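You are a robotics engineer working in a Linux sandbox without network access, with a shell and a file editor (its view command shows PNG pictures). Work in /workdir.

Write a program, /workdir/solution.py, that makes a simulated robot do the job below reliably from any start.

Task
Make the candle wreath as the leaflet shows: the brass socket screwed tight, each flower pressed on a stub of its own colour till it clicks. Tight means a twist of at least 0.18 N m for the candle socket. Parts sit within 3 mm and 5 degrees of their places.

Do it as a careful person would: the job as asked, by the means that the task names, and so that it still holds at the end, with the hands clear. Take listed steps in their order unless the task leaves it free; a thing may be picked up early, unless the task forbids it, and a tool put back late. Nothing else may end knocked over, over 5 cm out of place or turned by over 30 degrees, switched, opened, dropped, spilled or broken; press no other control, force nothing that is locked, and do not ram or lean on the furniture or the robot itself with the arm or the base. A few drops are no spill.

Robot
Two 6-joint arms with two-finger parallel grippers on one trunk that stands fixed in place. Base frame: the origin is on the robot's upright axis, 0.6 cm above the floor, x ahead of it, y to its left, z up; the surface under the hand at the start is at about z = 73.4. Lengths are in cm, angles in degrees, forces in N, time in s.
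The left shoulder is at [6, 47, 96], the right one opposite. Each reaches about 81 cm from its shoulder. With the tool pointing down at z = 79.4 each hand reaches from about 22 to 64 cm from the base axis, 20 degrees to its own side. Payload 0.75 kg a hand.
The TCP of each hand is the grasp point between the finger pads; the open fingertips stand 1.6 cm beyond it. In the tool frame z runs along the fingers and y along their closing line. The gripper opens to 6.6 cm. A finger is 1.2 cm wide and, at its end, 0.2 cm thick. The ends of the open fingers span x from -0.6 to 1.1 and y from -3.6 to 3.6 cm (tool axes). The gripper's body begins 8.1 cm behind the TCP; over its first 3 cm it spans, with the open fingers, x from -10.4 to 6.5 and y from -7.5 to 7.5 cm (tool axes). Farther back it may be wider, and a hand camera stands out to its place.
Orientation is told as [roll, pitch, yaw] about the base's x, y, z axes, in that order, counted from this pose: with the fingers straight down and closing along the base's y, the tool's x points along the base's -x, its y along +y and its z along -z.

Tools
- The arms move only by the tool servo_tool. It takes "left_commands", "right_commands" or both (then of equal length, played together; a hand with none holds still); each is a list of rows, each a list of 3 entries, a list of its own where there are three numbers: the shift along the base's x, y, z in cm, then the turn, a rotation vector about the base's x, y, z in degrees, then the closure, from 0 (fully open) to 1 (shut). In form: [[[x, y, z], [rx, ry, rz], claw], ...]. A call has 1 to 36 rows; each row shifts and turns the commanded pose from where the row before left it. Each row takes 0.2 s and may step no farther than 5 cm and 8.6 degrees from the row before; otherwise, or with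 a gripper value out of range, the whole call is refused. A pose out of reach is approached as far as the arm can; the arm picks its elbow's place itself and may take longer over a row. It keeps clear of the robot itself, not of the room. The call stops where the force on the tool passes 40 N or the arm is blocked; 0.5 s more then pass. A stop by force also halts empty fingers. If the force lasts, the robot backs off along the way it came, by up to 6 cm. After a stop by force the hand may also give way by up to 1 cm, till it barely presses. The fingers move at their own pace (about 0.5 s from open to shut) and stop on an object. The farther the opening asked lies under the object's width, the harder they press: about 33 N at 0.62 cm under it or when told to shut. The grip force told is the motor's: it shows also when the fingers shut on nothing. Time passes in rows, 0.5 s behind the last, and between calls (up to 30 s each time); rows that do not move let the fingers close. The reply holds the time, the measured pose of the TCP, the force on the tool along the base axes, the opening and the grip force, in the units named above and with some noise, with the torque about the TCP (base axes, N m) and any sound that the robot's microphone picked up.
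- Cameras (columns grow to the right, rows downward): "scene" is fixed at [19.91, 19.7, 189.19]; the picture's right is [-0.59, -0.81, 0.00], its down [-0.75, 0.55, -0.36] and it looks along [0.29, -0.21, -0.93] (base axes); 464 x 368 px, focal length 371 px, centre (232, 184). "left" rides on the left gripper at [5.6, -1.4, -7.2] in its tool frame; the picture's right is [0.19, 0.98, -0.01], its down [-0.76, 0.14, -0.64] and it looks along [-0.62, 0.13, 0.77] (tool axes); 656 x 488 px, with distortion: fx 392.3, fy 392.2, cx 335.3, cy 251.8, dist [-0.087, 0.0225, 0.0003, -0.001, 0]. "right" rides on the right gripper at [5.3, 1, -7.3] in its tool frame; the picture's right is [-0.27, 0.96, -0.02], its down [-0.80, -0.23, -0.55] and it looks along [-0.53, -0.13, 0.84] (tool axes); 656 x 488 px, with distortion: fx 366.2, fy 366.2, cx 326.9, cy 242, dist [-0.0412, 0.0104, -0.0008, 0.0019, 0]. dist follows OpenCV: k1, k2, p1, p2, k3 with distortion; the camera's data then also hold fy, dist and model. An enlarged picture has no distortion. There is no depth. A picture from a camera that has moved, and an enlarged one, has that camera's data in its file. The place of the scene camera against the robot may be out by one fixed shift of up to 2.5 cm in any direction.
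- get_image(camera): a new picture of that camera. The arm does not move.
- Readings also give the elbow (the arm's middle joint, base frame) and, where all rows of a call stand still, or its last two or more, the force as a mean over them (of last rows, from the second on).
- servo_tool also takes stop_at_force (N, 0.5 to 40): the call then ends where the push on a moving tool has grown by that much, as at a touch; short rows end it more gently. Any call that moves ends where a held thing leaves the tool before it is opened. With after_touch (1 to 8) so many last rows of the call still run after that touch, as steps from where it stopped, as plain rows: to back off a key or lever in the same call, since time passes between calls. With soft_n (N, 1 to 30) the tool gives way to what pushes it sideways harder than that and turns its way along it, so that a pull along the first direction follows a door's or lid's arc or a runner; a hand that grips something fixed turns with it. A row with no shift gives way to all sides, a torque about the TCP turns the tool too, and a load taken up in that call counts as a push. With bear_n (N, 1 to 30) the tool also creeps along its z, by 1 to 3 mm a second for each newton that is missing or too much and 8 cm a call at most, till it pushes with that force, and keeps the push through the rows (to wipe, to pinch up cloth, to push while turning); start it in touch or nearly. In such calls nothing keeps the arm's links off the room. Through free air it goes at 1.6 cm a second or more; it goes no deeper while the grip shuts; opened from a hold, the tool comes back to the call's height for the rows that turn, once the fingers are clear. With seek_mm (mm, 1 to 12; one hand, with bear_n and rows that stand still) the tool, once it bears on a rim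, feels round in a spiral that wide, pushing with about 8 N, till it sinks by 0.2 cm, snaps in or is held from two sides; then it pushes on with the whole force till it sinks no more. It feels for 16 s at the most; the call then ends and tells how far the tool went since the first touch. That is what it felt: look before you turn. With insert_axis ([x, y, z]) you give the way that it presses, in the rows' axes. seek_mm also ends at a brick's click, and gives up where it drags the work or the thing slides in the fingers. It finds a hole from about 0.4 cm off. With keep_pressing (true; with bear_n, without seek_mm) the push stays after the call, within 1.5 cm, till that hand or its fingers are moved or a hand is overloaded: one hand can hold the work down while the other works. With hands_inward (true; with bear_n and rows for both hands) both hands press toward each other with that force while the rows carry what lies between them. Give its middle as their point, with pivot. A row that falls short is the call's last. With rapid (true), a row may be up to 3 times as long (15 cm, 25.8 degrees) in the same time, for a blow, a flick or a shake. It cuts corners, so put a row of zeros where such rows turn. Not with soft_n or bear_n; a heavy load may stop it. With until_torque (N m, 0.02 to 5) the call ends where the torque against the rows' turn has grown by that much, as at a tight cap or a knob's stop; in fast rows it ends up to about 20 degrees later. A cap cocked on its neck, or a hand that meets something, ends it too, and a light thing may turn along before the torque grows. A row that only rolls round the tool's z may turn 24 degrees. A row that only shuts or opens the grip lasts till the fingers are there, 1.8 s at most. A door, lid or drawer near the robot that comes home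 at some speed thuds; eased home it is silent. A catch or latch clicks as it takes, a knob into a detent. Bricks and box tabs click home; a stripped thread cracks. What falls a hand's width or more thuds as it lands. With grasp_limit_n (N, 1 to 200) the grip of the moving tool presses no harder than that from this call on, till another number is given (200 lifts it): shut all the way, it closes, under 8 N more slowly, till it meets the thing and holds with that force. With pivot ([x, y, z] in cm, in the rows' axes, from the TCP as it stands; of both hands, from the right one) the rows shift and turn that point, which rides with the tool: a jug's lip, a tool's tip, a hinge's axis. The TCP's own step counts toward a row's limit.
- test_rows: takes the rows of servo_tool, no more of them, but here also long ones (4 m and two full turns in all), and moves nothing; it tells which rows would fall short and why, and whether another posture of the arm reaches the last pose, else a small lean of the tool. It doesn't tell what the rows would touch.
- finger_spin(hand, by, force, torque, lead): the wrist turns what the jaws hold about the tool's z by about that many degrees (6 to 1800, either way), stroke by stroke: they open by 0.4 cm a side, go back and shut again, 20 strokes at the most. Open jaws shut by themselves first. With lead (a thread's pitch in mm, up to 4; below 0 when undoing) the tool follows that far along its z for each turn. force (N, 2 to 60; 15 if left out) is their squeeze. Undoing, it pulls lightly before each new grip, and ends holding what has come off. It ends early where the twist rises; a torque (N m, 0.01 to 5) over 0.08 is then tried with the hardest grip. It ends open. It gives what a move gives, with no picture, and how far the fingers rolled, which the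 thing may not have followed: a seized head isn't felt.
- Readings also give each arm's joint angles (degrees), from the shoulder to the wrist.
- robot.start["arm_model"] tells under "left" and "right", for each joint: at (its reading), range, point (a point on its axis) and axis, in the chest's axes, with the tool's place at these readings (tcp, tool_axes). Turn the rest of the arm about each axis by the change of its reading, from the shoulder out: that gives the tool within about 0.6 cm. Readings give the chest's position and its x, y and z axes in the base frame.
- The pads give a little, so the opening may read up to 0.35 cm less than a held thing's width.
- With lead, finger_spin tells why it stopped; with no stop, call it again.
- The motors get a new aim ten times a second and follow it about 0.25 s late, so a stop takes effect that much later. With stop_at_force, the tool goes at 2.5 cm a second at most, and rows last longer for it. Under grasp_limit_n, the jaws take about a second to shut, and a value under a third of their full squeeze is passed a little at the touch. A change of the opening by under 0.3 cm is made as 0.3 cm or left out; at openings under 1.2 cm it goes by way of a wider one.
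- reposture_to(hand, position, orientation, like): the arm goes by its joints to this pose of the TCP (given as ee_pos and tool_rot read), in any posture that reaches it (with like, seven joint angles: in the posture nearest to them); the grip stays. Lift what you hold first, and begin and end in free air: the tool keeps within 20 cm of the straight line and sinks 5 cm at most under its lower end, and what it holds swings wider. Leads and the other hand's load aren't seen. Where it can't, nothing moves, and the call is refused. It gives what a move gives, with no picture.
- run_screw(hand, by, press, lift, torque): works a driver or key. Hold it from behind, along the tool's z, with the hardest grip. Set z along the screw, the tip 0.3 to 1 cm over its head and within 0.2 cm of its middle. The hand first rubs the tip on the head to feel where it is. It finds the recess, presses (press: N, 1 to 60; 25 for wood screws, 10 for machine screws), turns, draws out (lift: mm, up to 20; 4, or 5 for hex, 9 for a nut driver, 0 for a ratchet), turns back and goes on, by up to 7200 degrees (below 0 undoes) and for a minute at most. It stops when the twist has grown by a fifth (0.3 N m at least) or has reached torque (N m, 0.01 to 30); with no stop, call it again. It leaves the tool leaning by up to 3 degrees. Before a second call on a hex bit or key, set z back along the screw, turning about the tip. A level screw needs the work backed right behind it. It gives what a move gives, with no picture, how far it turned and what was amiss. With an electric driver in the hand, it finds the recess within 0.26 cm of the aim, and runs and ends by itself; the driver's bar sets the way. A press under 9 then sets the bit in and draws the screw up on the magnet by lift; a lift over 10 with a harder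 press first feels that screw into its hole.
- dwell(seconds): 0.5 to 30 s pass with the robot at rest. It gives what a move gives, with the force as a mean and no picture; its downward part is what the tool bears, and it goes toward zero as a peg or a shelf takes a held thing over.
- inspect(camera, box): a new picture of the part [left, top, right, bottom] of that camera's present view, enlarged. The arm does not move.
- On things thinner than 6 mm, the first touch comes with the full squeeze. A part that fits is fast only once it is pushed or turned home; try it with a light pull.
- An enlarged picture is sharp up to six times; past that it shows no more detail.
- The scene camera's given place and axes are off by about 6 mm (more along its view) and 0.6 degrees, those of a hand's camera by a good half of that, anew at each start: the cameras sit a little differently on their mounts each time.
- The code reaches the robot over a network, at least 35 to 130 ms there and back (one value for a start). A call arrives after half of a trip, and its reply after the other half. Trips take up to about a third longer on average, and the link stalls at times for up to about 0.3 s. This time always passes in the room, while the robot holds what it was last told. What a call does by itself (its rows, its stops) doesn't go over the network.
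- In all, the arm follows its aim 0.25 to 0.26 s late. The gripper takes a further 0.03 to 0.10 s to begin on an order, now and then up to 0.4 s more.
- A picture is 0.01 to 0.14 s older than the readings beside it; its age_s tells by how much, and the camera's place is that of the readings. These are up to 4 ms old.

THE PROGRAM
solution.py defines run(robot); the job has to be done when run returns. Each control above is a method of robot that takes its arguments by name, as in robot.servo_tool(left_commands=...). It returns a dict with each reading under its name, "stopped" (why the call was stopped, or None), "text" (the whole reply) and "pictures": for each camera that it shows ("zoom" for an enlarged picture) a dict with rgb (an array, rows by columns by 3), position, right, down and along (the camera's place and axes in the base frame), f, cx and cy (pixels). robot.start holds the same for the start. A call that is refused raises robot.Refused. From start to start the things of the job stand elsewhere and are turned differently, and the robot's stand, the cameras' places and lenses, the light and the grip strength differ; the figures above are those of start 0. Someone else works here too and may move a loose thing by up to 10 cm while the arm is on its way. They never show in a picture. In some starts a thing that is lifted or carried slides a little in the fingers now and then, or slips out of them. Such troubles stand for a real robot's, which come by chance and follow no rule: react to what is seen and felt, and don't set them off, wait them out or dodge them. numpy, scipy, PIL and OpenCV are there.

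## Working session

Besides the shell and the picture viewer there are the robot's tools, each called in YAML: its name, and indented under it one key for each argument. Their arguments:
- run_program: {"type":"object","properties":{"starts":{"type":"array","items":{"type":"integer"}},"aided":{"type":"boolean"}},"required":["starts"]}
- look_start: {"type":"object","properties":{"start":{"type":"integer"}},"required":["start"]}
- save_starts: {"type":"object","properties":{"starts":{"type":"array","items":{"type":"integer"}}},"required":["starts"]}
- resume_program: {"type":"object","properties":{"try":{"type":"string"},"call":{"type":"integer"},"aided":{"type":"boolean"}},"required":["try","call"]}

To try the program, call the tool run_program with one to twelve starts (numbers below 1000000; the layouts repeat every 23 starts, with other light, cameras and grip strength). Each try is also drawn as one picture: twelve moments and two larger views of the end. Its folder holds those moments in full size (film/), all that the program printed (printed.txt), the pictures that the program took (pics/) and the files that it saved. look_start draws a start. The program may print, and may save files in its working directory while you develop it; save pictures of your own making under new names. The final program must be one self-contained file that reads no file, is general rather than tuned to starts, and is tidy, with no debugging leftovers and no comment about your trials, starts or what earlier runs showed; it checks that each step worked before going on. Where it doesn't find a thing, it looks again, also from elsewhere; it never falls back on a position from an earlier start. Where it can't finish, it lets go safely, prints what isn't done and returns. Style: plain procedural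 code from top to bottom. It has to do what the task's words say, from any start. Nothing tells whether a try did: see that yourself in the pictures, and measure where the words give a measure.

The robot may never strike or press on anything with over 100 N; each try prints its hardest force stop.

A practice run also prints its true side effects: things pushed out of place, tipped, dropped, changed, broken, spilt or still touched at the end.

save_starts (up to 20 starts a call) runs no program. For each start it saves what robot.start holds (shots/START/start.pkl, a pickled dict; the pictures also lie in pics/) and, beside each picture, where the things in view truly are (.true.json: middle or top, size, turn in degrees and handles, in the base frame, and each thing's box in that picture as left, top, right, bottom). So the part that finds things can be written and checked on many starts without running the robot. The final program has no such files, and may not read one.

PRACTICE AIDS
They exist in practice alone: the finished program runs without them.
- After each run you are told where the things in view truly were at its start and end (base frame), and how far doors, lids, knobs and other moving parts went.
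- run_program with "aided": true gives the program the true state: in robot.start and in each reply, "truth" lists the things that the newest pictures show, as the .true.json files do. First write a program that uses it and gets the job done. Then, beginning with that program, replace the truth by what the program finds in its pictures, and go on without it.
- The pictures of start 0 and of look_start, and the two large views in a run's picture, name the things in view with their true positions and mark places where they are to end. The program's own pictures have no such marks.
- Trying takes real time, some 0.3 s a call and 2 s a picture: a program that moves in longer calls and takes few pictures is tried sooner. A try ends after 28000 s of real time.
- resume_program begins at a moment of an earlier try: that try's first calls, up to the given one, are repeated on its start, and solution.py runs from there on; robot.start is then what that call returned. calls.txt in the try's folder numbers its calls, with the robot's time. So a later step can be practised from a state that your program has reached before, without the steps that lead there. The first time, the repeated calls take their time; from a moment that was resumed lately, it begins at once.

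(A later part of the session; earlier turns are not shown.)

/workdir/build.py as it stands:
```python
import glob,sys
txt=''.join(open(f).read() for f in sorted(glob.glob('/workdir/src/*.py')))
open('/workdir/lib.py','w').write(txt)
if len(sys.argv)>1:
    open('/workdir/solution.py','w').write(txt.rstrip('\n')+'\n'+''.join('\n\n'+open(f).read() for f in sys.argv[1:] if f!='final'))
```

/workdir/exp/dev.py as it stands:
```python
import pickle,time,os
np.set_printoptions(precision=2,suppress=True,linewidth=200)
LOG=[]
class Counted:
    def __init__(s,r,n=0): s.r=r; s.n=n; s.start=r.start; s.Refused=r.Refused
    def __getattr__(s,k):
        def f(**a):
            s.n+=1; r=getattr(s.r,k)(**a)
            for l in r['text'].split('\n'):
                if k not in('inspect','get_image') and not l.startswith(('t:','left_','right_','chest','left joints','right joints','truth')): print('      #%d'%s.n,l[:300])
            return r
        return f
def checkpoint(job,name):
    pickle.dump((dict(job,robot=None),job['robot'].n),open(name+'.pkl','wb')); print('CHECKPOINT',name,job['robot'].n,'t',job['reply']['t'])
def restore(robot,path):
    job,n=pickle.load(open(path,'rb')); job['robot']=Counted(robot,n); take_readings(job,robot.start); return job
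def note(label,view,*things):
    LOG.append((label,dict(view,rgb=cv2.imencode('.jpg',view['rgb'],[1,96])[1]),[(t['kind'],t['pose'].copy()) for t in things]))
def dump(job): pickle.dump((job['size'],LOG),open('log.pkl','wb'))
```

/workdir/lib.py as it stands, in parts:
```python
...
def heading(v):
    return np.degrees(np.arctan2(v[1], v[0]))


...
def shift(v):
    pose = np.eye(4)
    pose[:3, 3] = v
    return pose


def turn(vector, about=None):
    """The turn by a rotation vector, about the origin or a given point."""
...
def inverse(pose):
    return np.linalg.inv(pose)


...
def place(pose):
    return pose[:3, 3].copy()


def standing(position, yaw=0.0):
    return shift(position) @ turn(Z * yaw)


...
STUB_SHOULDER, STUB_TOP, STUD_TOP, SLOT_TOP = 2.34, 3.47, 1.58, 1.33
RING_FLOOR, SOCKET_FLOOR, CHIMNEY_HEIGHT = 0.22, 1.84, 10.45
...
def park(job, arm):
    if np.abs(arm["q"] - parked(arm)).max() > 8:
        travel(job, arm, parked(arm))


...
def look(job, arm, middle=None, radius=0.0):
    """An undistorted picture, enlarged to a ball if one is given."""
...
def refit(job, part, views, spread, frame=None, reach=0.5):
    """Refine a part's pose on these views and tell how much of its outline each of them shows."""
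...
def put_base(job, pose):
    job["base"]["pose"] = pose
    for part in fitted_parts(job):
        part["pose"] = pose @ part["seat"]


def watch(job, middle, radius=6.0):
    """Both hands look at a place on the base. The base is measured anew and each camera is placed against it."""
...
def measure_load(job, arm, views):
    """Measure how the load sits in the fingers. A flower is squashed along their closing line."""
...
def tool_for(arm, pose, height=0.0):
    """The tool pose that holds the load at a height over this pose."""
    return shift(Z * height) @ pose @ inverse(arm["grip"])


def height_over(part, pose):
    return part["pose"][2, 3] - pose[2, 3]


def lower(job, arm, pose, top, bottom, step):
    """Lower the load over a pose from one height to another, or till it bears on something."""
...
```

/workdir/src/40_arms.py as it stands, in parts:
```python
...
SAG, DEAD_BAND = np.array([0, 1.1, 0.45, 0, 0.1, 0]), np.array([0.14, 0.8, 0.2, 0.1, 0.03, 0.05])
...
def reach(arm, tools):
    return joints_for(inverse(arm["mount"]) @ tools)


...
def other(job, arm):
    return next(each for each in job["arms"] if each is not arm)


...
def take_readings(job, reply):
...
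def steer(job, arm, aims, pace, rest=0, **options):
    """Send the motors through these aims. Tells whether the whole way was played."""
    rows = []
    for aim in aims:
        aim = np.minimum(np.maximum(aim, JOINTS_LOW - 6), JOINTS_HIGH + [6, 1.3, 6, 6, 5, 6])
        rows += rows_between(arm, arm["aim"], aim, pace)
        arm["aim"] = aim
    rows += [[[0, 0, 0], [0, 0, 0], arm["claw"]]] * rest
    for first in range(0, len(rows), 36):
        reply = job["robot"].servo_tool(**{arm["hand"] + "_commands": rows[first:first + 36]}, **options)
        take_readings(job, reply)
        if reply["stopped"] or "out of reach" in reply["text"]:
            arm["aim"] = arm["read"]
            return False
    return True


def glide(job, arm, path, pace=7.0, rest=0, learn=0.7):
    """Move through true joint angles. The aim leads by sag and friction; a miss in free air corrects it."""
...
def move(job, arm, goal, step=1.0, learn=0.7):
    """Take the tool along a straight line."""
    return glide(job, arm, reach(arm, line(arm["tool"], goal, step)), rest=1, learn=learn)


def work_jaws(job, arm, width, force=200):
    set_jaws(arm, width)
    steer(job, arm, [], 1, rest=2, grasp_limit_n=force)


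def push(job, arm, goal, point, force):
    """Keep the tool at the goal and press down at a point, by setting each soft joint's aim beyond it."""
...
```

resume_program:
  try: "018_start4"
  call: 129

```text
start 4: the program ran to its end; ended at 288 s after 42 calls; force stops 0; side effects: wreath socket is still touched; picture: runs/020_start4/film.png
truly, at the start (base frame, cm): leafy arc middle [47.9, 34.1, 75.9], turned 180.0 degrees; leafy arc middle [61.9, 8.6, 77.0], turned -124.0 degrees; leafy arc middle [60.9, -29.9, 77.0], turned -91.0 degrees; leafy arc middle [66.8, -43.9, 77.0], turned 141.0 degrees; brass drip ring middle [45.8, 14.6, 76.5], turned -29.0 degrees; battery candle middle [36.4, -42.0, 78.6], turned 36.0 degrees; clear chimney middle [45.2, -44.4, 80.9], turned 90.0 degrees; purple bow middle [61.0, 34.3, 77.1], turned -79.0 degrees; pink silk flower middle [41.7, -31.9, 77.4], turned 80.0 degrees; yellow silk flower middle [36.5, -4.7, 76.4], turned -54.0 degrees; pink silk flower middle [38.8, 25.8, 76.4], turned 0.0 degrees; yellow silk flower middle [50.8, -32.1, 77.4], turned 115.0 degrees; pink silk flower middle [71.4, 30.2, 76.4], turned -136.0 degrees; yellow silk flower middle [49.2, -55.5, 76.4], turned 63.0 degrees; pink silk flower middle [69.7, 19.0, 76.4], turned -22.0 degrees; yellow silk flower middle [49.6, 8.6, 77.4], turned -30.0 degrees
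truly, at the end (base frame, cm): leafy arc middle [47.9, 34.1, 75.9], turned 180.0 degrees; leafy arc middle [61.9, 8.6, 77.0], turned -124.0 degrees; leafy arc middle [60.9, -29.9, 77.0], turned -91.0 degrees; leafy arc middle [66.8, -43.9, 77.0], turned 141.0 degrees; brass drip ring middle [51.3, -12.5, 78.0], turned -124.0 degrees; battery candle middle [36.4, -42.0, 78.6], turned 36.0 degrees; clear chimney middle [45.2, -44.4, 80.9], turned 90.0 degrees; purple bow middle [61.0, 34.3, 77.1], turned -79.0 degrees; pink silk flower middle [41.7, -31.9, 77.4], turned 80.0 degrees; yellow silk flower middle [36.5, -4.7, 76.4], turned -54.0 degrees; pink silk flower middle [38.8, 25.8, 76.4], turned 0.0 degrees; yellow silk flower middle [50.8, -32.1, 77.4], turned 115.0 degrees; pink silk flower middle [71.4, 30.2, 76.4], turned -136.0 degrees; yellow silk flower middle [49.2, -55.5, 76.4], turned 63.0 degrees; pink silk flower middle [69.7, 19.0, 76.4], turned -22.0 degrees; yellow silk flower middle [49.7, 8.7, 77.4], turned -31.0 degrees
4.4  4.2] [-2.7 -1.8  5. ] [-0.01, -0.12, 0.07] [ 50.54 -12.67  81.03] 2.93
turn [37.4 53.  53.1  0.3 74.6 24.2] [2.1 1.3 8.7] [-0.1, 0.2, 0.06] [ 50.56 -12.67  81.01] 2.93
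turn [37.4 53.2 52.9  0.3 74.8 44.3] [0.2 2.5 8.4] [0.02, 0.05, 0.07] [ 50.56 -12.67  81.01] 2.93
turn [37.4 53.  53.1  0.3 74.5 64.2] [ 4.2  3.3 10.2] [-0.09, 0.04, 0.07] [ 50.56 -12.68  80.99] 2.93
turn [37.4 53.  53.2  0.4 74.4 84.3] [ 2.2  0.9 10.1] [0.09, -0.04, 0.04] [ 50.56 -12.68  80.97] 2.93
turn [ 37.4  53.   53.1   0.4  74.5 104.5] [ 1.4  1.  10.7] [0.03, -0.06, 0.07] [ 50.55 -12.68  80.97] 2.93
turn [ 37.4  53.   53.1   0.4  74.5 124.4] [-4.1 -3.2  8.1] [0.12, -0.19, 0.03] [ 50.54 -12.68  80.97] 2.93
turn [ 37.4  52.9  53.5   0.4  74.1 144.2] [ 5.2  3.9 10.8] [-0.11, 0.07, 0.05] [ 50.53 -12.68  80.95] 2.93
    base [ 0.01  0.01 -0.01] [array([-0.01, -0.05, -0.02]), array([-0.01, -0.01, -0.12])]
    fit[4] socket [-0.03 -0.04  0.   -0.41 -0.21 -0.89] [0.66 0.7 ] at [-0.   -0.    0.52] tilt 0.1 w [2.93]
    fit[6] socket [-0.   -0.    0.    0.    0.01 -0.13] [0.66 0.7 ] at [-0.   -0.    0.52] tilt 0.1 w [2.93]
      move* z80.95 [-0.01 -0.    0.02] [-0.1  0.1 -0.1] [-1.3 -0.4  2.5]
      #162 stops so far: 1
      #162 stopped in row 36 (right hand): the arm was blocked (hand on the other arm); the commanded pose is now the measured one
      #163 stops so far: 1
      move  z80.96 [ 0.35 -0.    1.14] [ 1.1  0.6 -0.8] [ 0.6 -1.9 -2.9]
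      #164 stops so far: 1
      move  z80.96 [ 0.15 -0.05  0.39] [ 0.3  0.1 -0.1] [1.4 0.1 2.3]
      #165 stops so far: 1
regrip [  36.9   52.2   54.     0.7   73.8 -154.2] [-3.5 -3.8  1.8] [-0.14, -0.1, 0.02] [ 50.79 -12.92  81.34] 2.89
      #166 stops so far: 1
      push 7 z81.31 [ 0.27 -0.18  0.34] [-0.1 -0.3 -0.2] [-2.2 -3.5 15.5]
      #167 stops so far: 1
turn [  37.2   52.1   54.4    0.4   73.  -134.6] [-0.5 -1.2 16.4] [-0.28, -0.09, 0.05] [ 50.8  -12.74  81.27] 2.89
      #168 stops so far: 1
turn [  37.3   52.4   53.8    0.3   73.2 -114.5] [-3.6 -3.7 12.7] [-0.01, -0.16, 0.03] [ 50.82 -12.58  81.29] 2.89
      #169 stops so far: 1
turn [ 37.5  52.5  53.7   0.   72.9 -96.5] [ 8.9  6.6 14. ] [-0.31, -0.3, 0.36] [ 50.92 -12.45  81.27] 2.89
    base [ 0.8  -0.08  1.74] [array([-0.04, -0.02, -0.05]), array([ 0.03,  0.02, -0.12])]
    fit[6] socket [ 0.54 -0.02  0.32 -0.29 -0.75  0.54] [0.76 0.73] at [0.   0.02 0.52] tilt 0.4 w [2.89]
    fit[8] socket [-0.   -0.    0.   -0.01 -0.    0.07] [0.76 0.73] at [0.   0.02 0.52] tilt 0.4 w [2.89]
```

```bash
cd /workdir && cut -c1-150 runs/020_start4/printed.txt | head -70
```

```text
    base [-0.01 -0.   -0.09] [array([-0.01, -0.04, -0.08]), array([-0.  , -0.02, -0.09])]
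    fit[0] socket [ 0.    0.02 -0.05 -0.31  0.03 -0.05] [0.69 0.7 ] at [-0.21  0.24  2.66] tilt 0.6 w [2.93]
    fit[2] socket [ 0.    0.   -0.   -0.01 -0.    0.02] [0.69 0.7 ] at [-0.21  0.24  2.66] tilt 0.6 w [2.93]
      move  z82.62 [0.09 0.09 0.35] [-0.1  0.   0.2] [ 7.   4.3 -2.4]
      move  z82.32 [0.04 0.08 0.22] [ 0.  -0.   0.3] [ 9.4  6.8 -1.7]
      move  z82.17 [-0.09 -0.06 -0.46] [ 0.1 -0.1  0.1] [4.6 3.  0.5]
      move  z82.12 [-0.11 -0.05 -0.13] [-0.1  0.   0. ] [-6.3 -6.1 -1.5]
      move* z81.87 [-0.07 -0.03  0.02] [-0.1  0.1  0. ] [-9.6 -8.1  0.1]
      move* z81.62 [-0.03  0.    0.21] [-0.1 -0.1 -0.3] [-0.4  0.7  2.3]
      push 4 z81.44 [-0.12 -0.09 -0.39] [-0.3  0.4 -0.3] [-2.2 -1.7  1. ]
      push 7 z81.08 [-0.16 -0.12 -0.36] [-0.3  0.6 -0.2] [3.8 2.5 8.9]
    base [-0.15 -0.13 -0.25] [array([-0.02, -0.06, -0.07]), array([ 0.02, -0.02, -0.1 ])]
    fit[2] socket [ 0.03  0.    0.    0.01  0.46 -0.11] [0.64 0.64] at [ 0.01 -0.    0.64] tilt 0.3 w [2.93]
    fit[4] socket [-0.    0.    0.   -0.04  0.01 -0.17] [0.64 0.63] at [ 0.01 -0.01  0.64] tilt 0.3 w [2.93]
turn [  37.4   52.7   53.6    0.3   74.1 -135.6] [ 6.   4.4 11.2] [-0.14, 0.18, 0.05] [ 50.53 -12.67  81.07] 2.93
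turn [  37.4   52.9   53.1    0.3   74.6 -115.6] [1.6 1.6 8.8] [-0.09, 0.13, 0.06] [ 50.53 -12.66  81.07] 2.93
turn [ 37.5  52.7  53.7   0.1  74.  -95.4] [ 4.3  3.8 11.5] [-0.11, 0.09, 0.06] [ 50.53 -12.66  81.05] 2.93
turn [ 37.5  52.7  53.6   0.2  74.1 -75.7] [3.4 1.2 8.5] [-0.07, 0.08, 0.03] [ 50.52 -12.66  81.05] 2.93
turn [ 37.5  52.8  53.5   0.1  74.2 -55.5] [-0.7 -1.1  5.3] [-0.02, -0.07, 0.07] [ 50.52 -12.67  81.05] 2.93
turn [ 37.5  52.8  53.5   0.1  74.3 -35.9] [-1.2 -0.4  6.1] [-0.03, -0.06, 0.11] [ 50.51 -12.67  81.04] 2.93
turn [ 37.5  52.8  53.4   0.2  74.3 -15.6] [-0.9 -0.8  5.5] [0.02, 0.25, 0.03] [ 50.52 -12.67  81.03] 2.93
turn [37.4 52.9 53.3  0.3 74.4  4.2] [-2.7 -1.8  5. ] [-0.01, -0.12, 0.07] [ 50.54 -12.67  81.03] 2.93
turn [37.4 53.  53.1  0.3 74.6 24.2] [2.1 1.3 8.7] [-0.1, 0.2, 0.06] [ 50.56 -12.67  81.01] 2.93
turn [37.4 53.2 52.9  0.3 74.8 44.3] [0.2 2.5 8.4] [0.02, 0.05, 0.07] [ 50.56 -12.67  81.01] 2.93
turn [37.4 53.  53.1  0.3 74.5 64.2] [ 4.2  3.3 10.2] [-0.09, 0.04, 0.07] [ 50.56 -12.68  80.99] 2.93
turn [37.4 53.  53.2  0.4 74.4 84.3] [ 2.2  0.9 10.1] [0.09, -0.04, 0.04] [ 50.56 -12.68  80.97] 2.93
turn [ 37.4  53.   53.1   0.4  74.5 104.5] [ 1.4  1.  10.7] [0.03, -0.06, 0.07] [ 50.55 -12.68  80.97] 2.93
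turn [ 37.4  53.   53.1   0.4  74.5 124.4] [-4.1 -3.2  8.1] [0.12, -0.19, 0.03] [ 50.54 -12.68  80.97] 2.93
turn [ 37.4  52.9  53.5   0.4  74.1 144.2] [ 5.2  3.9 10.8] [-0.11, 0.07, 0.05] [ 50.53 -12.68  80.95] 2.93
    base [ 0.01  0.01 -0.01] [array([-0.01, -0.05, -0.02]), array([-0.01, -0.01, -0.12])]
    fit[4] socket [-0.03 -0.04  0.   -0.41 -0.21 -0.89] [0.66 0.7 ] at [-0.   -0.    0.52] tilt 0.1 w [2.93]
    fit[6] socket [-0.   -0.    0.    0.    0.01 -0.13] [0.66 0.7 ] at [-0.   -0.    0.52] tilt 0.1 w [2.93]
      move* z80.95 [-0.01 -0.    0.02] [-0.1  0.1 -0.1] [-1.3 -0.4  2.5]
      #162 stops so far: 1
      #162 stopped in row 36 (right hand): the arm was blocked (hand on the other arm); the commanded pose is now the measured one
      #163 stops so far: 1
      move  z80.96 [ 0.35 -0.    1.14] [ 1.1  0.6 -0.8] [ 0.6 -1.9 -2.9]
      #164 stops so far: 1
      move  z80.96 [ 0.15 -0.05  0.39] [ 0.3  0.1 -0.1] [1.4 0.1 2.3]
      #165 stops so far: 1
regrip [  36.9   52.2   54.     0.7   73.8 -154.2] [-3.5 -3.8  1.8] [-0.14, -0.1, 0.02] [ 50.79 -12.92  81.34] 2.89
      #166 stops so far: 1
      push 7 z81.31 [ 0.27 -0.18  0.34] [-0.1 -0.3 -0.2] [-2.2 -3.5 15.5]
      #167 stops so far: 1
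turn [  37.2   52.1   54.4    0.4   73.  -134.6] [-0.5 -1.2 16.4] [-0.28, -0.09, 0.05] [ 50.8  -12.74  81.27] 2.89
      #168 stops so far: 1
turn [  37.3   52.4   53.8    0.3   73.2 -114.5] [-3.6 -3.7 12.7] [-0.01, -0.16, 0.03] [ 50.82 -12.58  81.29] 2.89
      #169 stops so far: 1
turn [ 37.5  52.5  53.7   0.   72.9 -96.5] [ 8.9  6.6 14. ] [-0.31, -0.3, 0.36] [ 50.92 -12.45  81.27] 2.89
    base [ 0.8  -0.08  1.74] [array([-0.04, -0.02, -0.05]), array([ 0.03,  0.02, -0.12])]
    fit[6] socket [ 0.54 -0.02  0.32 -0.29 -0.75  0.54] [0.76 0.73] at [0.   0.02 0.52] tilt 0.4 w [2.89]
    fit[8] socket [-0.   -0.    0.   -0.01 -0.    0.07] [0.76 0.73] at [0.   0.02 0.52] tilt 0.4 w [2.89]
```

```bash
cd /workdir
python3 - <<'E'
p='src/40_arms.py'; s=open(p).read()
s=s.replace('''            arm["aim"] = arm["read"]
''','''            arm["aim"] = arm["read"] - SAG
''')
open(p,'w').write(s)
E
cat > exp/e19.py <<'E'
def run(robot):
    job=restore(robot,'/workdir/runs/018_start4/b.pkl'); k=job['size']; arm=job['arms'][1]; p=arm['load']; seat=job['tmp']
    def show(l): print(l,arm['q'].round(1),arm['force'].round(1),job['reply']['right_moment'],place(arm['tool']),arm['width'])
    def see():
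        v=look(job,arm); refit(job,job['base'],[v],[.5,.5,.1,.3,.3,3],reach=.8); refit(job,p,[v],[.5,.5,.5,2,2,3],reach=.6)
    try:
        seat=seat@turn(Z*(arm['q'][5]+155)); goal=job['base']['pose']@seat
        glide(job,arm,[reach(arm,tool_for(arm,goal,2.5))],rest=1)
        measure_load(job,arm,watch(job,place(p['pose']))); goal=job['base']['pose']@seat
        entry=(STUD_TOP-RING_FLOOR)*k
        for h in (.7,.4,.25,.2): move(job,arm,tool_for(arm,goal,entry+h))
        lower(job,arm,goal,entry+.2,0,.25); park(job,other(job,arm))
        for F in (4,7):
            push(job,arm,tool_for(arm,goal,height_over(p,goal)),place(p['pose']),F)
        steer(job,arm,[arm['aim']+[0,0,0,0,0,150]],8); show('turn'); move(job,arm,tool_for(arm,goal@turn(-Z*150),height_over(p,goal)),learn=0); see(); arm['load']=None
        for i in range(2):
            r=job['robot'].finger_spin(hand='right',by=1500,force=15,torque=.28,lead=1.5); take_readings(job,r); show('spun'); see()
        checkpoint(job,'c')
        work_jaws(job,arm,0); arm['aim']=arm['read']-SAG
        for i in range(8): steer(job,arm,[arm['aim']+[0,0,0,0,0,2]],1); show('turn')
        see()
        push(job,arm,arm['tool'],place(p['pose']),10)
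        for i in range(8): steer(job,arm,[arm['aim']+[0,0,0,0,0,3]],1); show('turn')
        see()
    finally: dump(job)
E
python3 build.py exp/dev.py exp/trace.py exp/e19.py
```

```text
(no output)
```

resume_program:
  try: "018_start4"
  call: 129

```text
start 4: the program ran to its end; ended at 387 s after 43 calls; force stops 0; side effects: wreath base is still touched; wreath dish is still touched; picture: runs/021_start4/film.png
truly, at the start (base frame, cm): leafy arc middle [47.9, 34.1, 75.9], turned 180.0 degrees; leafy arc middle [61.9, 8.6, 77.0], turned -124.0 degrees; leafy arc middle [60.9, -29.9, 77.0], turned -91.0 degrees; leafy arc middle [66.8, -43.9, 77.0], turned 141.0 degrees; brass drip ring middle [45.8, 14.6, 76.5], turned -29.0 degrees; battery candle middle [36.4, -42.0, 78.6], turned 36.0 degrees; clear chimney middle [45.2, -44.4, 80.9], turned 90.0 degrees; purple bow middle [61.0, 34.3, 77.1], turned -79.0 degrees; pink silk flower middle [41.7, -31.9, 77.4], turned 80.0 degrees; yellow silk flower middle [36.5, -4.7, 76.4], turned -54.0 degrees; pink silk flower middle [38.8, 25.8, 76.4], turned 0.0 degrees; yellow silk flower middle [50.8, -32.1, 77.4], turned 115.0 degrees; pink silk flower middle [71.4, 30.2, 76.4], turned -136.0 degrees; yellow silk flower middle [49.2, -55.5, 76.4], turned 63.0 degrees; pink silk flower middle [69.7, 19.0, 76.4], turned -22.0 degrees; yellow silk flower middle [49.6, 8.6, 77.4], turned -30.0 degrees
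truly, at the end (base frame, cm): leafy arc middle [47.9, 34.1, 75.9], turned 180.0 degrees; leafy arc middle [61.9, 8.6, 77.0], turned -124.0 degrees; leafy arc middle [60.9, -29.9, 77.0], turned -91.0 degrees; leafy arc middle [66.8, -43.9, 77.0], turned 141.0 degrees; brass drip ring middle [50.1, -12.5, 78.0], turned 122.0 degrees; battery candle middle [36.4, -42.0, 78.6], turned 36.0 degrees; clear chimney middle [45.2, -44.4, 80.9], turned 90.0 degrees; purple bow middle [61.0, 34.3, 77.1], turned -79.0 degrees; pink silk flower middle [41.7, -31.9, 77.4], turned 80.0 degrees; yellow silk flower middle [36.5, -4.7, 76.4], turned -54.0 degrees; pink silk flower middle [38.8, 25.8, 76.4], turned 0.0 degrees; yellow silk flower middle [50.7, -32.1, 77.4], turned 115.0 degrees; pink silk flower middle [71.4, 30.2, 76.4], turned -136.0 degrees; yellow silk flower middle [49.2, -55.5, 76.4], turned 63.0 degrees; pink silk flower middle [69.7, 19.0, 76.4], turned -22.0 degrees; yellow silk flower middle [49.7, 8.7, 77.4], turned -31.0 degrees
pun [ 37.3  54.   55.1   1.6  71.  154.5] [4.8 4.2 0.8] [-0.01, -0.05, 0.03] [ 50.35 -12.43  79.06] 6.57
    fit[4] base [ 0.1  -0.22  0.05  0.61  0.61  3.78] [0.64] at [-0.  0.  0.] tilt 1.0 w []
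    fit[5] socket [-0.21 -0.07 -0.1   0.1  -0.13 -0.01] [0.72] at [-0.35  0.13  0.34] tilt 0.1 w []
CHECKPOINT c 152 t 365.1
turn [ 37.2  54.   55.    1.6  71.  155.8] [6.4 5.3 2.2] [-0.17, -0.04, 0.09] [ 50.4  -12.52  79.06] 5.28
turn [ 37.2  54.   55.1   1.6  70.9 158.1] [5.4 5.2 3.8] [-0.11, -0.03, 0.12] [ 50.38 -12.5   79.06] 5.28
turn [ 37.2  54.   55.    1.6  71.  160.2] [7.3 5.  3.3] [-0.12, -0.01, 0.07] [ 50.39 -12.48  79.06] 5.28
turn [ 37.2  54.1  55.    1.6  71.  161.8] [7.  6.1 3.3] [-0.09, -0.01, 0.07] [ 50.41 -12.48  79.06] 5.28
turn [ 37.2  54.   55.1   1.6  70.8 164. ] [10.6  6.6  2.6] [-0.13, 0.05, 0.1] [ 50.44 -12.49  79.06] 5.28
turn [ 37.2  53.8  55.4   1.6  70.4 166. ] [10.9  9.6  2.5] [-0.21, 0.07, 0.07] [ 50.46 -12.5   79.06] 5.28
turn [ 37.2  53.5  56.1   1.6  69.9 167.8] [10.7  7.6  3. ] [-0.21, 0.05, 0.11] [ 50.42 -12.55  79.06] 5.28
turn [ 37.1  53.5  56.2   1.6  70.1 169.9] [5.3 3.6 1.7] [-0.04, 0.01, 0.05] [ 50.37 -12.62  79.06] 5.28
    fit[5] base [-0.34  0.14 -0.01 -0.36 -0.65  2.49] [0.73] at [ 0. -0. -0.] tilt 0.4 w []
    fit[6] socket [-0.05  0.    0.01 -0.06 -0.04  1.38] [0.75] at [-0.04  0.01  0.37] tilt 0.0 w []
      push 10 z79.03 [ 0.01 -0.01 -0.03] [ 0.3 -0.3 -0.1] [-1.4  0.1 14.3]
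turn [ 37.1  53.1  56.9   1.7  69.2 171.3] [ 1.2  0.  15.1] [-0.43, -0.26, 0.19] [ 50.39 -12.62  79.04] 5.28
turn [ 37.1  53.1  57.    1.7  69.1 171.6] [-1.7 -0.9 15.8] [-0.27, -0.45, 0.2] [ 50.39 -12.62  79.04] 5.28
turn [ 37.1  53.2  56.8   1.7  69.3 171.8] [-2.3 -0.8 14.7] [-0.23, -0.45, 0.18] [ 50.39 -12.62  79.04] 5.28
turn [ 37.1  53.2  56.8   1.7  69.3 171.9] [-1.7 -0.7 14.8] [-0.21, -0.49, 0.16] [ 50.39 -12.62  79.03] 5.28
turn [ 37.1  53.2  56.8   1.7  69.3 171.9] [-2.3 -1.6 15. ] [-0.21, -0.48, 0.13] [ 50.39 -12.62  79.03] 5.28
turn [ 37.1  53.2  56.8   1.7  69.3 172. ] [-2.1 -1.2 15. ] [-0.23, -0.48, 0.14] [ 50.39 -12.62  79.03] 5.28
turn [ 37.1  53.2  56.8   1.7  69.3 172. ] [-2.2 -1.6 15.2] [-0.21, -0.49, 0.12] [ 50.39 -12.62  79.03] 5.28
turn [ 37.1  53.1  56.8   1.7  69.3 172.1] [-2.  -1.2 15.2] [-0.18, -0.52, 0.15] [ 50.39 -12.62  79.03] 5.28
    fit[6] base [ 0.   -0.   -0.02 -0.05  0.01  0.02] [0.7] at [0. 0. 0.] tilt 0.4 w []
    fit[7] socket [ 0.02  0.01 -0.01  0.04 -0.07 -0.45] [0.72] at [-0.03  0.02  0.37] tilt 0.1 w []
```

```bash
cd /workdir && cut -c1-250 runs/021_start4/printed.txt | head -30 | tail -22; tail -32 runs/021_start4/calls.txt | head -16
```

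```text
      move* z81.63 [-0.03 -0.02 -0.03] [-0.2 -0.2  0.4] [2.3 1.8 0.7]
      move* z81.38 [-0.02 -0.03  0.03] [-0.2 -0.2 -0. ] [-5.3 -4.3  0.9]
      move* z81.13 [0.06 0.01 0.13] [-0.1 -0.4 -0. ] [-2.5 -1.8  0.6]
      move* z80.88 [0.07 0.02 0.22] [-0.  -0.4 -0. ] [0.6 0.2 2.8]
      move* z80.63 [0.07 0.02 0.46] [-0.  -0.4 -0.1] [-9.4 -8.1  6. ]
      push 4 z81.08 [ 0.07  0.02 -0.  ] [ 0.1 -0.3 -0.2] [-2.8 -2.3  6. ]
      push 7 z81.07 [ 0.08  0.02 -0.01] [ 0.2 -0.2 -0.2] [ 1.1  0.5 12. ]
turn [37.5 53.1 52.9  0.  74.1 -5.6] [ 1.8  0.8 10.5] [0.07, -0.07, 0.04] [ 50.73 -12.55  81.02] 2.93
      move* z81.02 [0.07 0.07 0.02] [-0.1 -0.1  0.4] [13.7  9.9 -2. ]
    fit[2] base [0.07 0.05 0.13 0.09 0.23 0.2 ] [0.84] at [ 0.  0. -0.] tilt 0.2 w [2.93]
    fit[3] socket [ 0.05  0.    0.06 -0.13  0.14  0.08] [0.72] at [0.05 0.02 0.53] tilt 0.2 w [2.93]
      #149 fingers rolled: 163.0
      #149 strokes: 5
      #149 stopped: the arm has no room for the strokes
spun [ 37.4  52.6  54.8   0.4  72.8 149.1] [-7.3 -5.9  0.2] [0.1, -0.25, 0.02] [ 50.48 -12.74  80.64] 2.96
    fit[3] base [-0.26 -0.22 -0.01  0.09 -0.26 -5.03] [0.8] at [0. 0. 0.] tilt 0.2 w []
    fit[4] socket [-0.33 -0.26 -0.04  0.16  0.1  -9.7 ] [0.72] at [-0.02 -0.02  0.5 ] tilt 0.2 w []
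      #151 fingers rolled: 422.0
      #151 strokes: 6
spun [ 37.3  54.   55.1   1.6  71.  154.5] [4.8 4.2 0.8] [-0.01, -0.05, 0.03] [ 50.35 -12.43  79.06] 6.57
    fit[4] base [ 0.1  -0.22  0.05  0.61  0.61  3.78] [0.64] at [-0.  0.  0.] tilt 1.0 w []
    fit[5] socket [-0.21 -0.07 -0.1   0.1  -0.13 -0.01] [0.72] at [-0.35  0.13  0.34] tilt 0.1 w []
141 243.8 s servo_tool
142 244.9 s servo_tool
143 249.3 s servo_tool
144 250.8 s servo_tool
145 252.0 s servo_tool
146 256.4 s servo_tool
147 257.7 s servo_tool
148 257.8 s inspect
149 287.2 s finger_spin
150 287.4 s inspect
151 365.1 s finger_spin
152 365.3 s inspect
153 367.2 s servo_tool
154 368.4 s servo_tool
155 369.7 s servo_tool
156 370.9 s servo_tool
```

```bash
cd /workdir
cat > exp/e19.py <<'E'
def run(robot):
    job=restore(robot,'/workdir/runs/018_start4/b.pkl'); k=job['size']; arm=job['arms'][1]; p=arm['load']; seat=job['tmp']
    def show(l): print(l,arm['q'].round(1),arm['force'].round(1),job['reply']['right_moment'],place(arm['tool']),arm['width'])
    def see():
        v=look(job,arm); refit(job,job['base'],[v],[.5,.5,.1,.3,.3,3],reach=.8); refit(job,p,[v],[.5,.5,.5,2,2,3],reach=.6); B=job['base']['pose']; h=height_over(p,B@seat); put_base(job,standing([*B[:2,3],z0],heading(B[:3,0]))); p['pose']=job['base']['pose']@seat@shift(Z*h); return h
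    try:
        z0=job['base']['pose'][2,3]
        seat=seat@turn(Z*(arm['q'][5]+150)); goal=job['base']['pose']@seat
        glide(job,arm,[reach(arm,tool_for(arm,goal,2.5))],rest=1)
        measure_load(job,arm,watch(job,place(p['pose']))); goal=job['base']['pose']@seat
        entry=(STUD_TOP-RING_FLOOR)*k
        for h in (.7,.4,.25,.2): move(job,arm,tool_for(arm,goal,entry+h))
        lower(job,arm,goal,entry+.2,0,.25); park(job,other(job,arm)); g=arm['grip']; T=tool_for(arm,goal,height_over(p,goal))
        for stroke in range(6):
            push(job,arm,T,place(p['pose']),6)
            done=steer(job,arm,[arm['aim']+[0,0,0,0,0,270]],8 if stroke<3 else 2,until_torque=.15); show('turn %s'%done)
            if not done:
                for i in range(3): steer(job,arm,[arm['aim']+[0,0,0,0,0,2]],1); show('turn')
            move(job,arm,arm['tool'],learn=0); work_jaws(job,arm,4.4); arm['load']=None; h=see(); T=p['pose']@inverse(g)
            glide(job,arm,[reach(arm,T)],rest=1); move(job,arm,T); work_jaws(job,arm,0); arm['load']=p; show('regrip')
            if not done and h<.08: break
        checkpoint(job,'c')
        for i in range(8): steer(job,arm,[arm['aim']+[0,0,0,0,0,2]],1); show('turn')
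        push(job,arm,arm['tool'],place(p['pose']),10)
        for i in range(10): steer(job,arm,[arm['aim']+[0,0,0,0,0,3]],1); show('turn')
        see()
    finally: dump(job)
E
python3 build.py exp/dev.py exp/trace.py exp/e19.py
```

```text
(no output)
```

resume_program:
  try: "018_start4"
  call: 129

```text
start 4: the program ran to its end; ended at 452 s after 93 calls; force stops 0; side effects: wreath socket is still touched; picture: runs/022_start4/film.png
truly, at the start (base frame, cm): leafy arc middle [47.9, 34.1, 75.9], turned 180.0 degrees; leafy arc middle [61.9, 8.6, 77.0], turned -124.0 degrees; leafy arc middle [60.9, -29.9, 77.0], turned -91.0 degrees; leafy arc middle [66.8, -43.9, 77.0], turned 141.0 degrees; brass drip ring middle [45.8, 14.6, 76.5], turned -29.0 degrees; battery candle middle [36.4, -42.0, 78.6], turned 36.0 degrees; clear chimney middle [45.2, -44.4, 80.9], turned 90.0 degrees; purple bow middle [61.0, 34.3, 77.1], turned -79.0 degrees; pink silk flower middle [41.7, -31.9, 77.4], turned 80.0 degrees; yellow silk flower middle [36.5, -4.7, 76.4], turned -54.0 degrees; pink silk flower middle [38.8, 25.8, 76.4], turned 0.0 degrees; yellow silk flower middle [50.8, -32.1, 77.4], turned 115.0 degrees; pink silk flower middle [71.4, 30.2, 76.4], turned -136.0 degrees; yellow silk flower middle [49.2, -55.5, 76.4], turned 63.0 degrees; pink silk flower middle [69.7, 19.0, 76.4], turned -22.0 degrees; yellow silk flower middle [49.6, 8.6, 77.4], turned -30.0 degrees
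truly, at the end (base frame, cm): leafy arc middle [47.9, 34.1, 75.9], turned 180.0 degrees; leafy arc middle [61.9, 8.6, 77.0], turned -124.0 degrees; leafy arc middle [60.9, -29.9, 77.0], turned -91.0 degrees; leafy arc middle [66.8, -43.9, 77.0], turned 141.0 degrees; brass drip ring middle [50.2, -12.4, 78.0], turned -143.0 degrees; battery candle middle [36.4, -42.0, 78.6], turned 36.0 degrees; clear chimney middle [45.2, -44.4, 80.9], turned 90.0 degrees; purple bow middle [61.0, 34.3, 77.1], turned -79.0 degrees; pink silk flower middle [41.7, -31.9, 77.4], turned 80.0 degrees; yellow silk flower middle [36.5, -4.7, 76.4], turned -54.0 degrees; pink silk flower middle [38.8, 25.8, 76.4], turned 0.0 degrees; yellow silk flower middle [50.7, -32.1, 77.4], turned 115.0 degrees; pink silk flower middle [71.4, 30.2, 76.4], turned -136.0 degrees; yellow silk flower middle [49.2, -55.5, 76.4], turned 63.0 degrees; pink silk flower middle [69.7, 19.0, 76.4], turned -22.0 degrees; yellow silk flower middle [49.8, 8.7, 77.4], turned -32.0 degrees
-0.06 -0.   -0.07] [-0.   0.1  0.5] [-0.3  0.8 -3.4]
regrip [  37.5   52.3   55.4    0.2   72.3 -148.4] [-0.1 -0.3 -0.9] [0.22, -0.08, -0.03] [ 50.36 -12.79  80.52] 2.96
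CHECKPOINT c 202 t 425.4
turn [  37.5   52.4   55.     0.1   73.2 -146.4] [-7.6 -5.7 -0.7] [0.07, -0.15, 0.01] [ 50.28 -12.79  80.67] 2.96
turn [  37.6   52.4   55.     0.2   73.  -144.2] [1.8 1.  0.4] [-0.04, 0.15, 0.01] [ 50.28 -12.77  80.67] 2.96
turn [  37.6   52.4   55.1    0.2   73.  -142.1] [ 1.4  1.6 -0.1] [-0.06, 0.15, -0.02] [ 50.26 -12.71  80.68] 2.96
turn [  37.6   52.4   55.     0.2   72.9 -140. ] [1.6 1.  0. ] [-0.01, 0.12, -0.02] [ 50.27 -12.67  80.68] 2.96
turn [  37.6   52.4   55.2    0.2   72.5 -138.2] [ 5.8  3.9 -0.9] [-0.02, 0.07, 0.01] [ 50.31 -12.62  80.57] 2.96
turn [  37.6   52.3   55.2    0.2   72.9 -135.9] [-6.3 -4.7 -1.6] [0.05, 0.02, -0.02] [ 50.21 -12.71  80.65] 2.96
turn [  37.6   52.3   55.3    0.2   72.8 -134. ] [-2.4 -2.1  0.8] [0.03, 0.07, -0.06] [ 50.21 -12.7   80.65] 2.96
turn [  37.6   52.4   55.1    0.2   73.  -132.2] [-4.9 -3.1 -0.7] [0.07, 0.03, -0.02] [ 50.22 -12.7   80.65] 2.96
      push 10 z80.48 [-0.02 -0.02 -0.17] [ 0.  -0.  -0.1] [-2.1 -2.1 11.9]
turn [  37.7   52.5   55.3    0.1   72.7 -130.7] [ 0.5 -0.7 12.7] [0.14, -0.15, 0.25] [ 50.19 -12.72  80.45] 2.96
turn [  37.7   52.6   55.2    0.2   72.8 -127.4] [-2.4 -1.6 11.5] [0.15, -0.17, 0.2] [ 50.15 -12.7   80.38] 2.96
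turn [  37.7   52.8   55.     0.1   73.  -124.1] [ 4.4  3.  13. ] [-0.08, 0.09, 0.21] [ 50.15 -12.68  80.3 ] 2.96
turn [  37.8   52.8   55.     0.1   72.9 -121.1] [ 4.1  3.1 10.7] [0.03, 0.12, 0.18] [ 50.13 -12.66  80.26] 2.96
turn [  37.8   52.8   55.1    0.1   72.7 -118.1] [6.  3.2 9. ] [0.06, 0.1, 0.23] [ 50.11 -12.65  80.22] 2.96
turn [  37.8   52.7   55.3    0.1   72.6 -115. ] [ 0.6 -0.4  9.3] [0.11, -0.06, 0.15] [ 50.08 -12.66  80.19] 2.93
turn [  37.8   52.7   55.4    0.1   72.6 -112.1] [ 0.5 -0.9  9.6] [0.09, -0.03, 0.2] [ 50.05 -12.64  80.16] 2.93
turn [  37.8   52.8   55.4    0.1   72.5 -109.4] [1.8 1.3 9.2] [0.03, 0.05, 0.19] [ 50.03 -12.63  80.1 ] 2.93
turn [  37.9   52.8   55.4    0.1   72.5 -107. ] [0.8 0.8 8.2] [0.14, -0.12, 0.32] [ 50.02 -12.61  80.07] 2.93
turn [  37.9   52.9   55.3    0.1   72.5 -104.1] [2.  0.2 7.8] [0.13, -0.09, 0.34] [ 50.03 -12.58  80.04] 2.96
    fit[8] base [-0.19 -0.41  0.28  0.57 -0.18 -3.88] [0.29] at [ 0. -0.  0.] tilt 0.6 w [2.96]
    fit[9] socket [ 0.19 -0.07  0.67  0.67 -0.5   2.75] [0.76] at [-0.09  0.53 -0.03] tilt 0.3 w [2.96]
```

```bash
cd /workdir && cut -c1-150 runs/022_start4/printed.txt | grep -v "move" | head -52 | tail -48
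```

```text
turn True [ 37.3  53.2  52.9   0.7  74.7 119.9] [1.8 1.8 8.8] [-0.04, -0.08, 0.07] [ 50.58 -12.65  80.99] 2.93
    fit[2] base [-0.09 -0.09  0.13  0.24  0.14 -0.54] [0.82] at [ 0.  0. -0.] tilt 0.3 w []
    fit[3] socket [ 0.12  0.01  0.15  0.18 -0.85 -1.51] [0.73] at [-0.03 -0.04  0.48] tilt 0.4 w []
regrip [  37.4   52.2   54.9    0.4   72.9 -149. ] [-9.5 -7.4  0.6] [0.15, -0.16, -0.01] [ 50.46 -12.75  80.91] 2.93
      push 6 z80.88 [-0.11 -0.09 -0.05] [ 0.   0.4 -0. ] [-9.3 -7.4  8.1]
turn True [ 37.4  53.3  53.    0.1  74.4 120.8] [ 2.3  1.7 13.4] [-0.18, 0.07, 0.07] [ 50.63 -12.77  80.76] 2.93
    fit[3] base [ 0.   -0.03  0.13  0.27  0.16 -0.03] [0.82] at [0. 0. 0.] tilt 0.3 w []
    fit[4] socket [-0.08  0.03  0.13  0.81 -0.62 -0.4 ] [0.73] at [-0.02 -0.04  0.4 ] tilt 0.3 w []
regrip [  37.4   52.7   54.3    0.1   73.1 -149.2] [ 3.2  2.8 -0.9] [0.12, -0.22, -0.05] [ 50.58 -12.69  80.78] 2.93
      push 6 z80.76 [-0.02 -0.02 -0.08] [-0.   0.   0.2] [-2.3 -1.5  5.9]
turn True [ 37.5  53.1  53.7   0.   73.7 120.9] [2.4 1.2 8.3] [-0.1, -0.03, 0.1] [ 50.54 -12.68  80.66] 2.93
    fit[4] base [-0.07 -0.04  0.15  0.2   0.11 -0.02] [0.82] at [ 0.  0. -0.] tilt 0.2 w []
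    fit[5] socket [ 0.13  0.02  0.23  0.85 -0.61 -0.27] [0.7] at [-0.01 -0.03  0.32] tilt 0.1 w []
regrip [  37.3   52.4   54.6    0.3   73.  -148.7] [-9.  -6.8  1. ] [0.15, -0.11, -0.04] [ 50.6  -12.78  80.89] 2.93
      push 6 z80.86 [ 0.09 -0.04  0.1 ] [ 0.  -0.2 -0.1] [ 3.9  1.9 13.5]
turn True [ 37.5  52.3  55.1   0.2  72.4 119.5] [ 8.4  7.6 12. ] [-0.23, 0.37, 0.07] [ 50.5  -12.66  80.77] 2.93
    fit[5] base [ 0.01 -0.04  0.12  0.22  0.19 -0.05] [0.82] at [0. 0. 0.] tilt 0.3 w []
    fit[6] socket [-0.   -0.13  0.15  0.06  0.44  0.59] [0.69] at [-0.02 -0.03  0.22] tilt 0.3 w []
regrip [  37.3   52.2   55.     0.1   72.5 -149.2] [ 6.5  5.1 -0.9] [0.03, 0.12, 0.03] [ 50.64 -12.76  80.9 ] 2.93
      push 6 z80.88 [ 0.11 -0.    0.21] [ 0.2 -0.3  0.2] [ 0.1 -0.6 12.9]
turn True [ 37.5  52.7  54.3   0.3  73.1 120.2] [-0.4 -1.   9.2] [-0.1, -0.32, 0.11] [ 50.5  -12.64  80.73] 2.93
    fit[6] base [-0.06 -0.03  0.15  0.24  0.18  0.07] [0.82] at [0. 0. 0.] tilt 0.3 w []
    fit[7] socket [ 0.07 -0.15 -0.03  0.29 -0.41  1.55] [0.7] at [-0.02 -0.04  0.13] tilt 0.3 w []
regrip [  37.3   52.1   55.4    0.4   72.4 -149.3] [-8.9 -6.3  1. ] [-0.05, -0.07, -0.01] [ 50.49 -12.85  80.78] 2.93
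      push 6 z80.76 [ 0.02 -0.04  0.18] [0.2 0.1 0.2] [-5.5 -4.7 10.6]
      #193 stopped in row 14 (right hand): the torque grew by the amount asked; the commanded pose is now the measured one
turn False [  37.3   52.2   55.3    0.2   72.5 -124.5] [0.2 0.3 6. ] [-0.02, 0.01, -0.02] [ 50.51 -12.84  80.75] 2.93
turn [  37.3   52.2   55.3    0.2   72.5 -124.5] [1.6 2.2 4.4] [0.05, 0.19, 0.22] [ 50.51 -12.84  80.76] 2.93
turn [  37.4   52.2   55.2    0.1   72.8 -123. ] [-0.5 -1.   0.6] [-0.05, 0.2, 0.26] [ 50.42 -12.84  80.74] 2.93
turn [  37.4   52.1   55.4    0.    72.5 -121.1] [-0.9 -0.4  0.4] [0.13, 0.19, 0.3] [ 50.42 -12.83  80.74] 2.93
    fit[7] base [-0.06  0.03  0.14 -0.09  0.02 -0.92] [0.83] at [0. 0. 0.] tilt 0.1 w []
    fit[8] socket [-0.06  0.11  0.05  0.55 -0.01  2.99] [0.76] at [-0.02  0.02  0.14] tilt 0.4 w []
regrip [  37.5   52.3   55.4    0.2   72.3 -148.4] [-0.1 -0.3 -0.9] [0.22, -0.08, -0.03] [ 50.36 -12.79  80.52] 2.96
CHECKPOINT c 202 t 425.4
turn [  37.5   52.4   55.     0.1   73.2 -146.4] [-7.6 -5.7 -0.7] [0.07, -0.15, 0.01] [ 50.28 -12.79  80.67] 2.96
turn [  37.6   52.4   55.     0.2   73.  -144.2] [1.8 1.  0.4] [-0.04, 0.15, 0.01] [ 50.28 -12.77  80.67] 2.96
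turn [  37.6   52.4   55.1    0.2   73.  -142.1] [ 1.4  1.6 -0.1] [-0.06, 0.15, -0.02] [ 50.26 -12.71  80.68] 2.96
turn [  37.6   52.4   55.     0.2   72.9 -140. ] [1.6 1.  0. ] [-0.01, 0.12, -0.02] [ 50.27 -12.67  80.68] 2.96
turn [  37.6   52.4   55.2    0.2   72.5 -138.2] [ 5.8  3.9 -0.9] [-0.02, 0.07, 0.01] [ 50.31 -12.62  80.57] 2.96
turn [  37.6   52.3   55.2    0.2   72.9 -135.9] [-6.3 -4.7 -1.6] [0.05, 0.02, -0.02] [ 50.21 -12.71  80.65] 2.96
turn [  37.6   52.3   55.3    0.2   72.8 -134. ] [-2.4 -2.1  0.8] [0.03, 0.07, -0.06] [ 50.21 -12.7   80.65] 2.96
turn [  37.6   52.4   55.1    0.2   73.  -132.2] [-4.9 -3.1 -0.7] [0.07, 0.03, -0.02] [ 50.22 -12.7   80.65] 2.96
      push 10 z80.48 [-0.02 -0.02 -0.17] [ 0.  -0.  -0.1] [-2.1 -2.1 11.9]
turn [  37.7   52.5   55.3    0.1   72.7 -130.7] [ 0.5 -0.7 12.7] [0.14, -0.15, 0.25] [ 50.19 -12.72  80.45] 2.96
turn [  37.7   52.6   55.2    0.2   72.8 -127.4] [-2.4 -1.6 11.5] [0.15, -0.17, 0.2] [ 50.15 -12.7   80.38] 2.96
turn [  37.7   52.8   55.     0.1   73.  -124.1] [ 4.4  3.  13. ] [-0.08, 0.09, 0.21] [ 50.15 -12.68  80.3 ] 2.96
turn [  37.8   52.8   55.     0.1   72.9 -121.1] [ 4.1  3.1 10.7] [0.03, 0.12, 0.18] [ 50.13 -12.66  80.26] 2.96
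turn [  37.8   52.8   55.1    0.1   72.7 -118.1] [6.  3.2 9. ] [0.06, 0.1, 0.23] [ 50.11 -12.65  80.22] 2.96
```

```bash
cd /workdir
cat > exp/e20.py <<'E'
def run(robot):
    job=restore(robot,'/workdir/runs/022_start4/c.pkl'); k=job['size']; arm=job['arms'][1]; p=arm['load']; seat=job['tmp']
    def show(l): print(l,arm['q'][5].round(1),arm['force'].round(1),job['reply']['right_moment'][2],place(arm['tool']),arm['width'],job['reply']['right_finger_force'])
    def see():
        v=look(job,arm); refit(job,job['base'],[v],[.5,.5,.1,.3,.3,6],reach=1.5); print('yaw',heading(job['base']['pose'][:3,0]))
    try:
        see(); T=arm['tool']
        push(job,arm,T,place(p['pose']),5)
        for i in range(12): steer(job,arm,[arm['aim']+[0,0,0,0,0,3]],1); show('turn')
        see()
        for i in range(4): steer(job,arm,[arm['aim']+[0,0,0,0,0,37]],8); show('fast')
        see()
        push(job,arm,arm['tool'],place(p['pose']),5)
        for i in range(14): steer(job,arm,[arm['aim']+[0,0,0,0,0,-3]],1); show('back')
        see()
    finally: dump(job)
E
python3 build.py exp/dev.py exp/trace.py exp/e20.py
```

```text
(no output)
```

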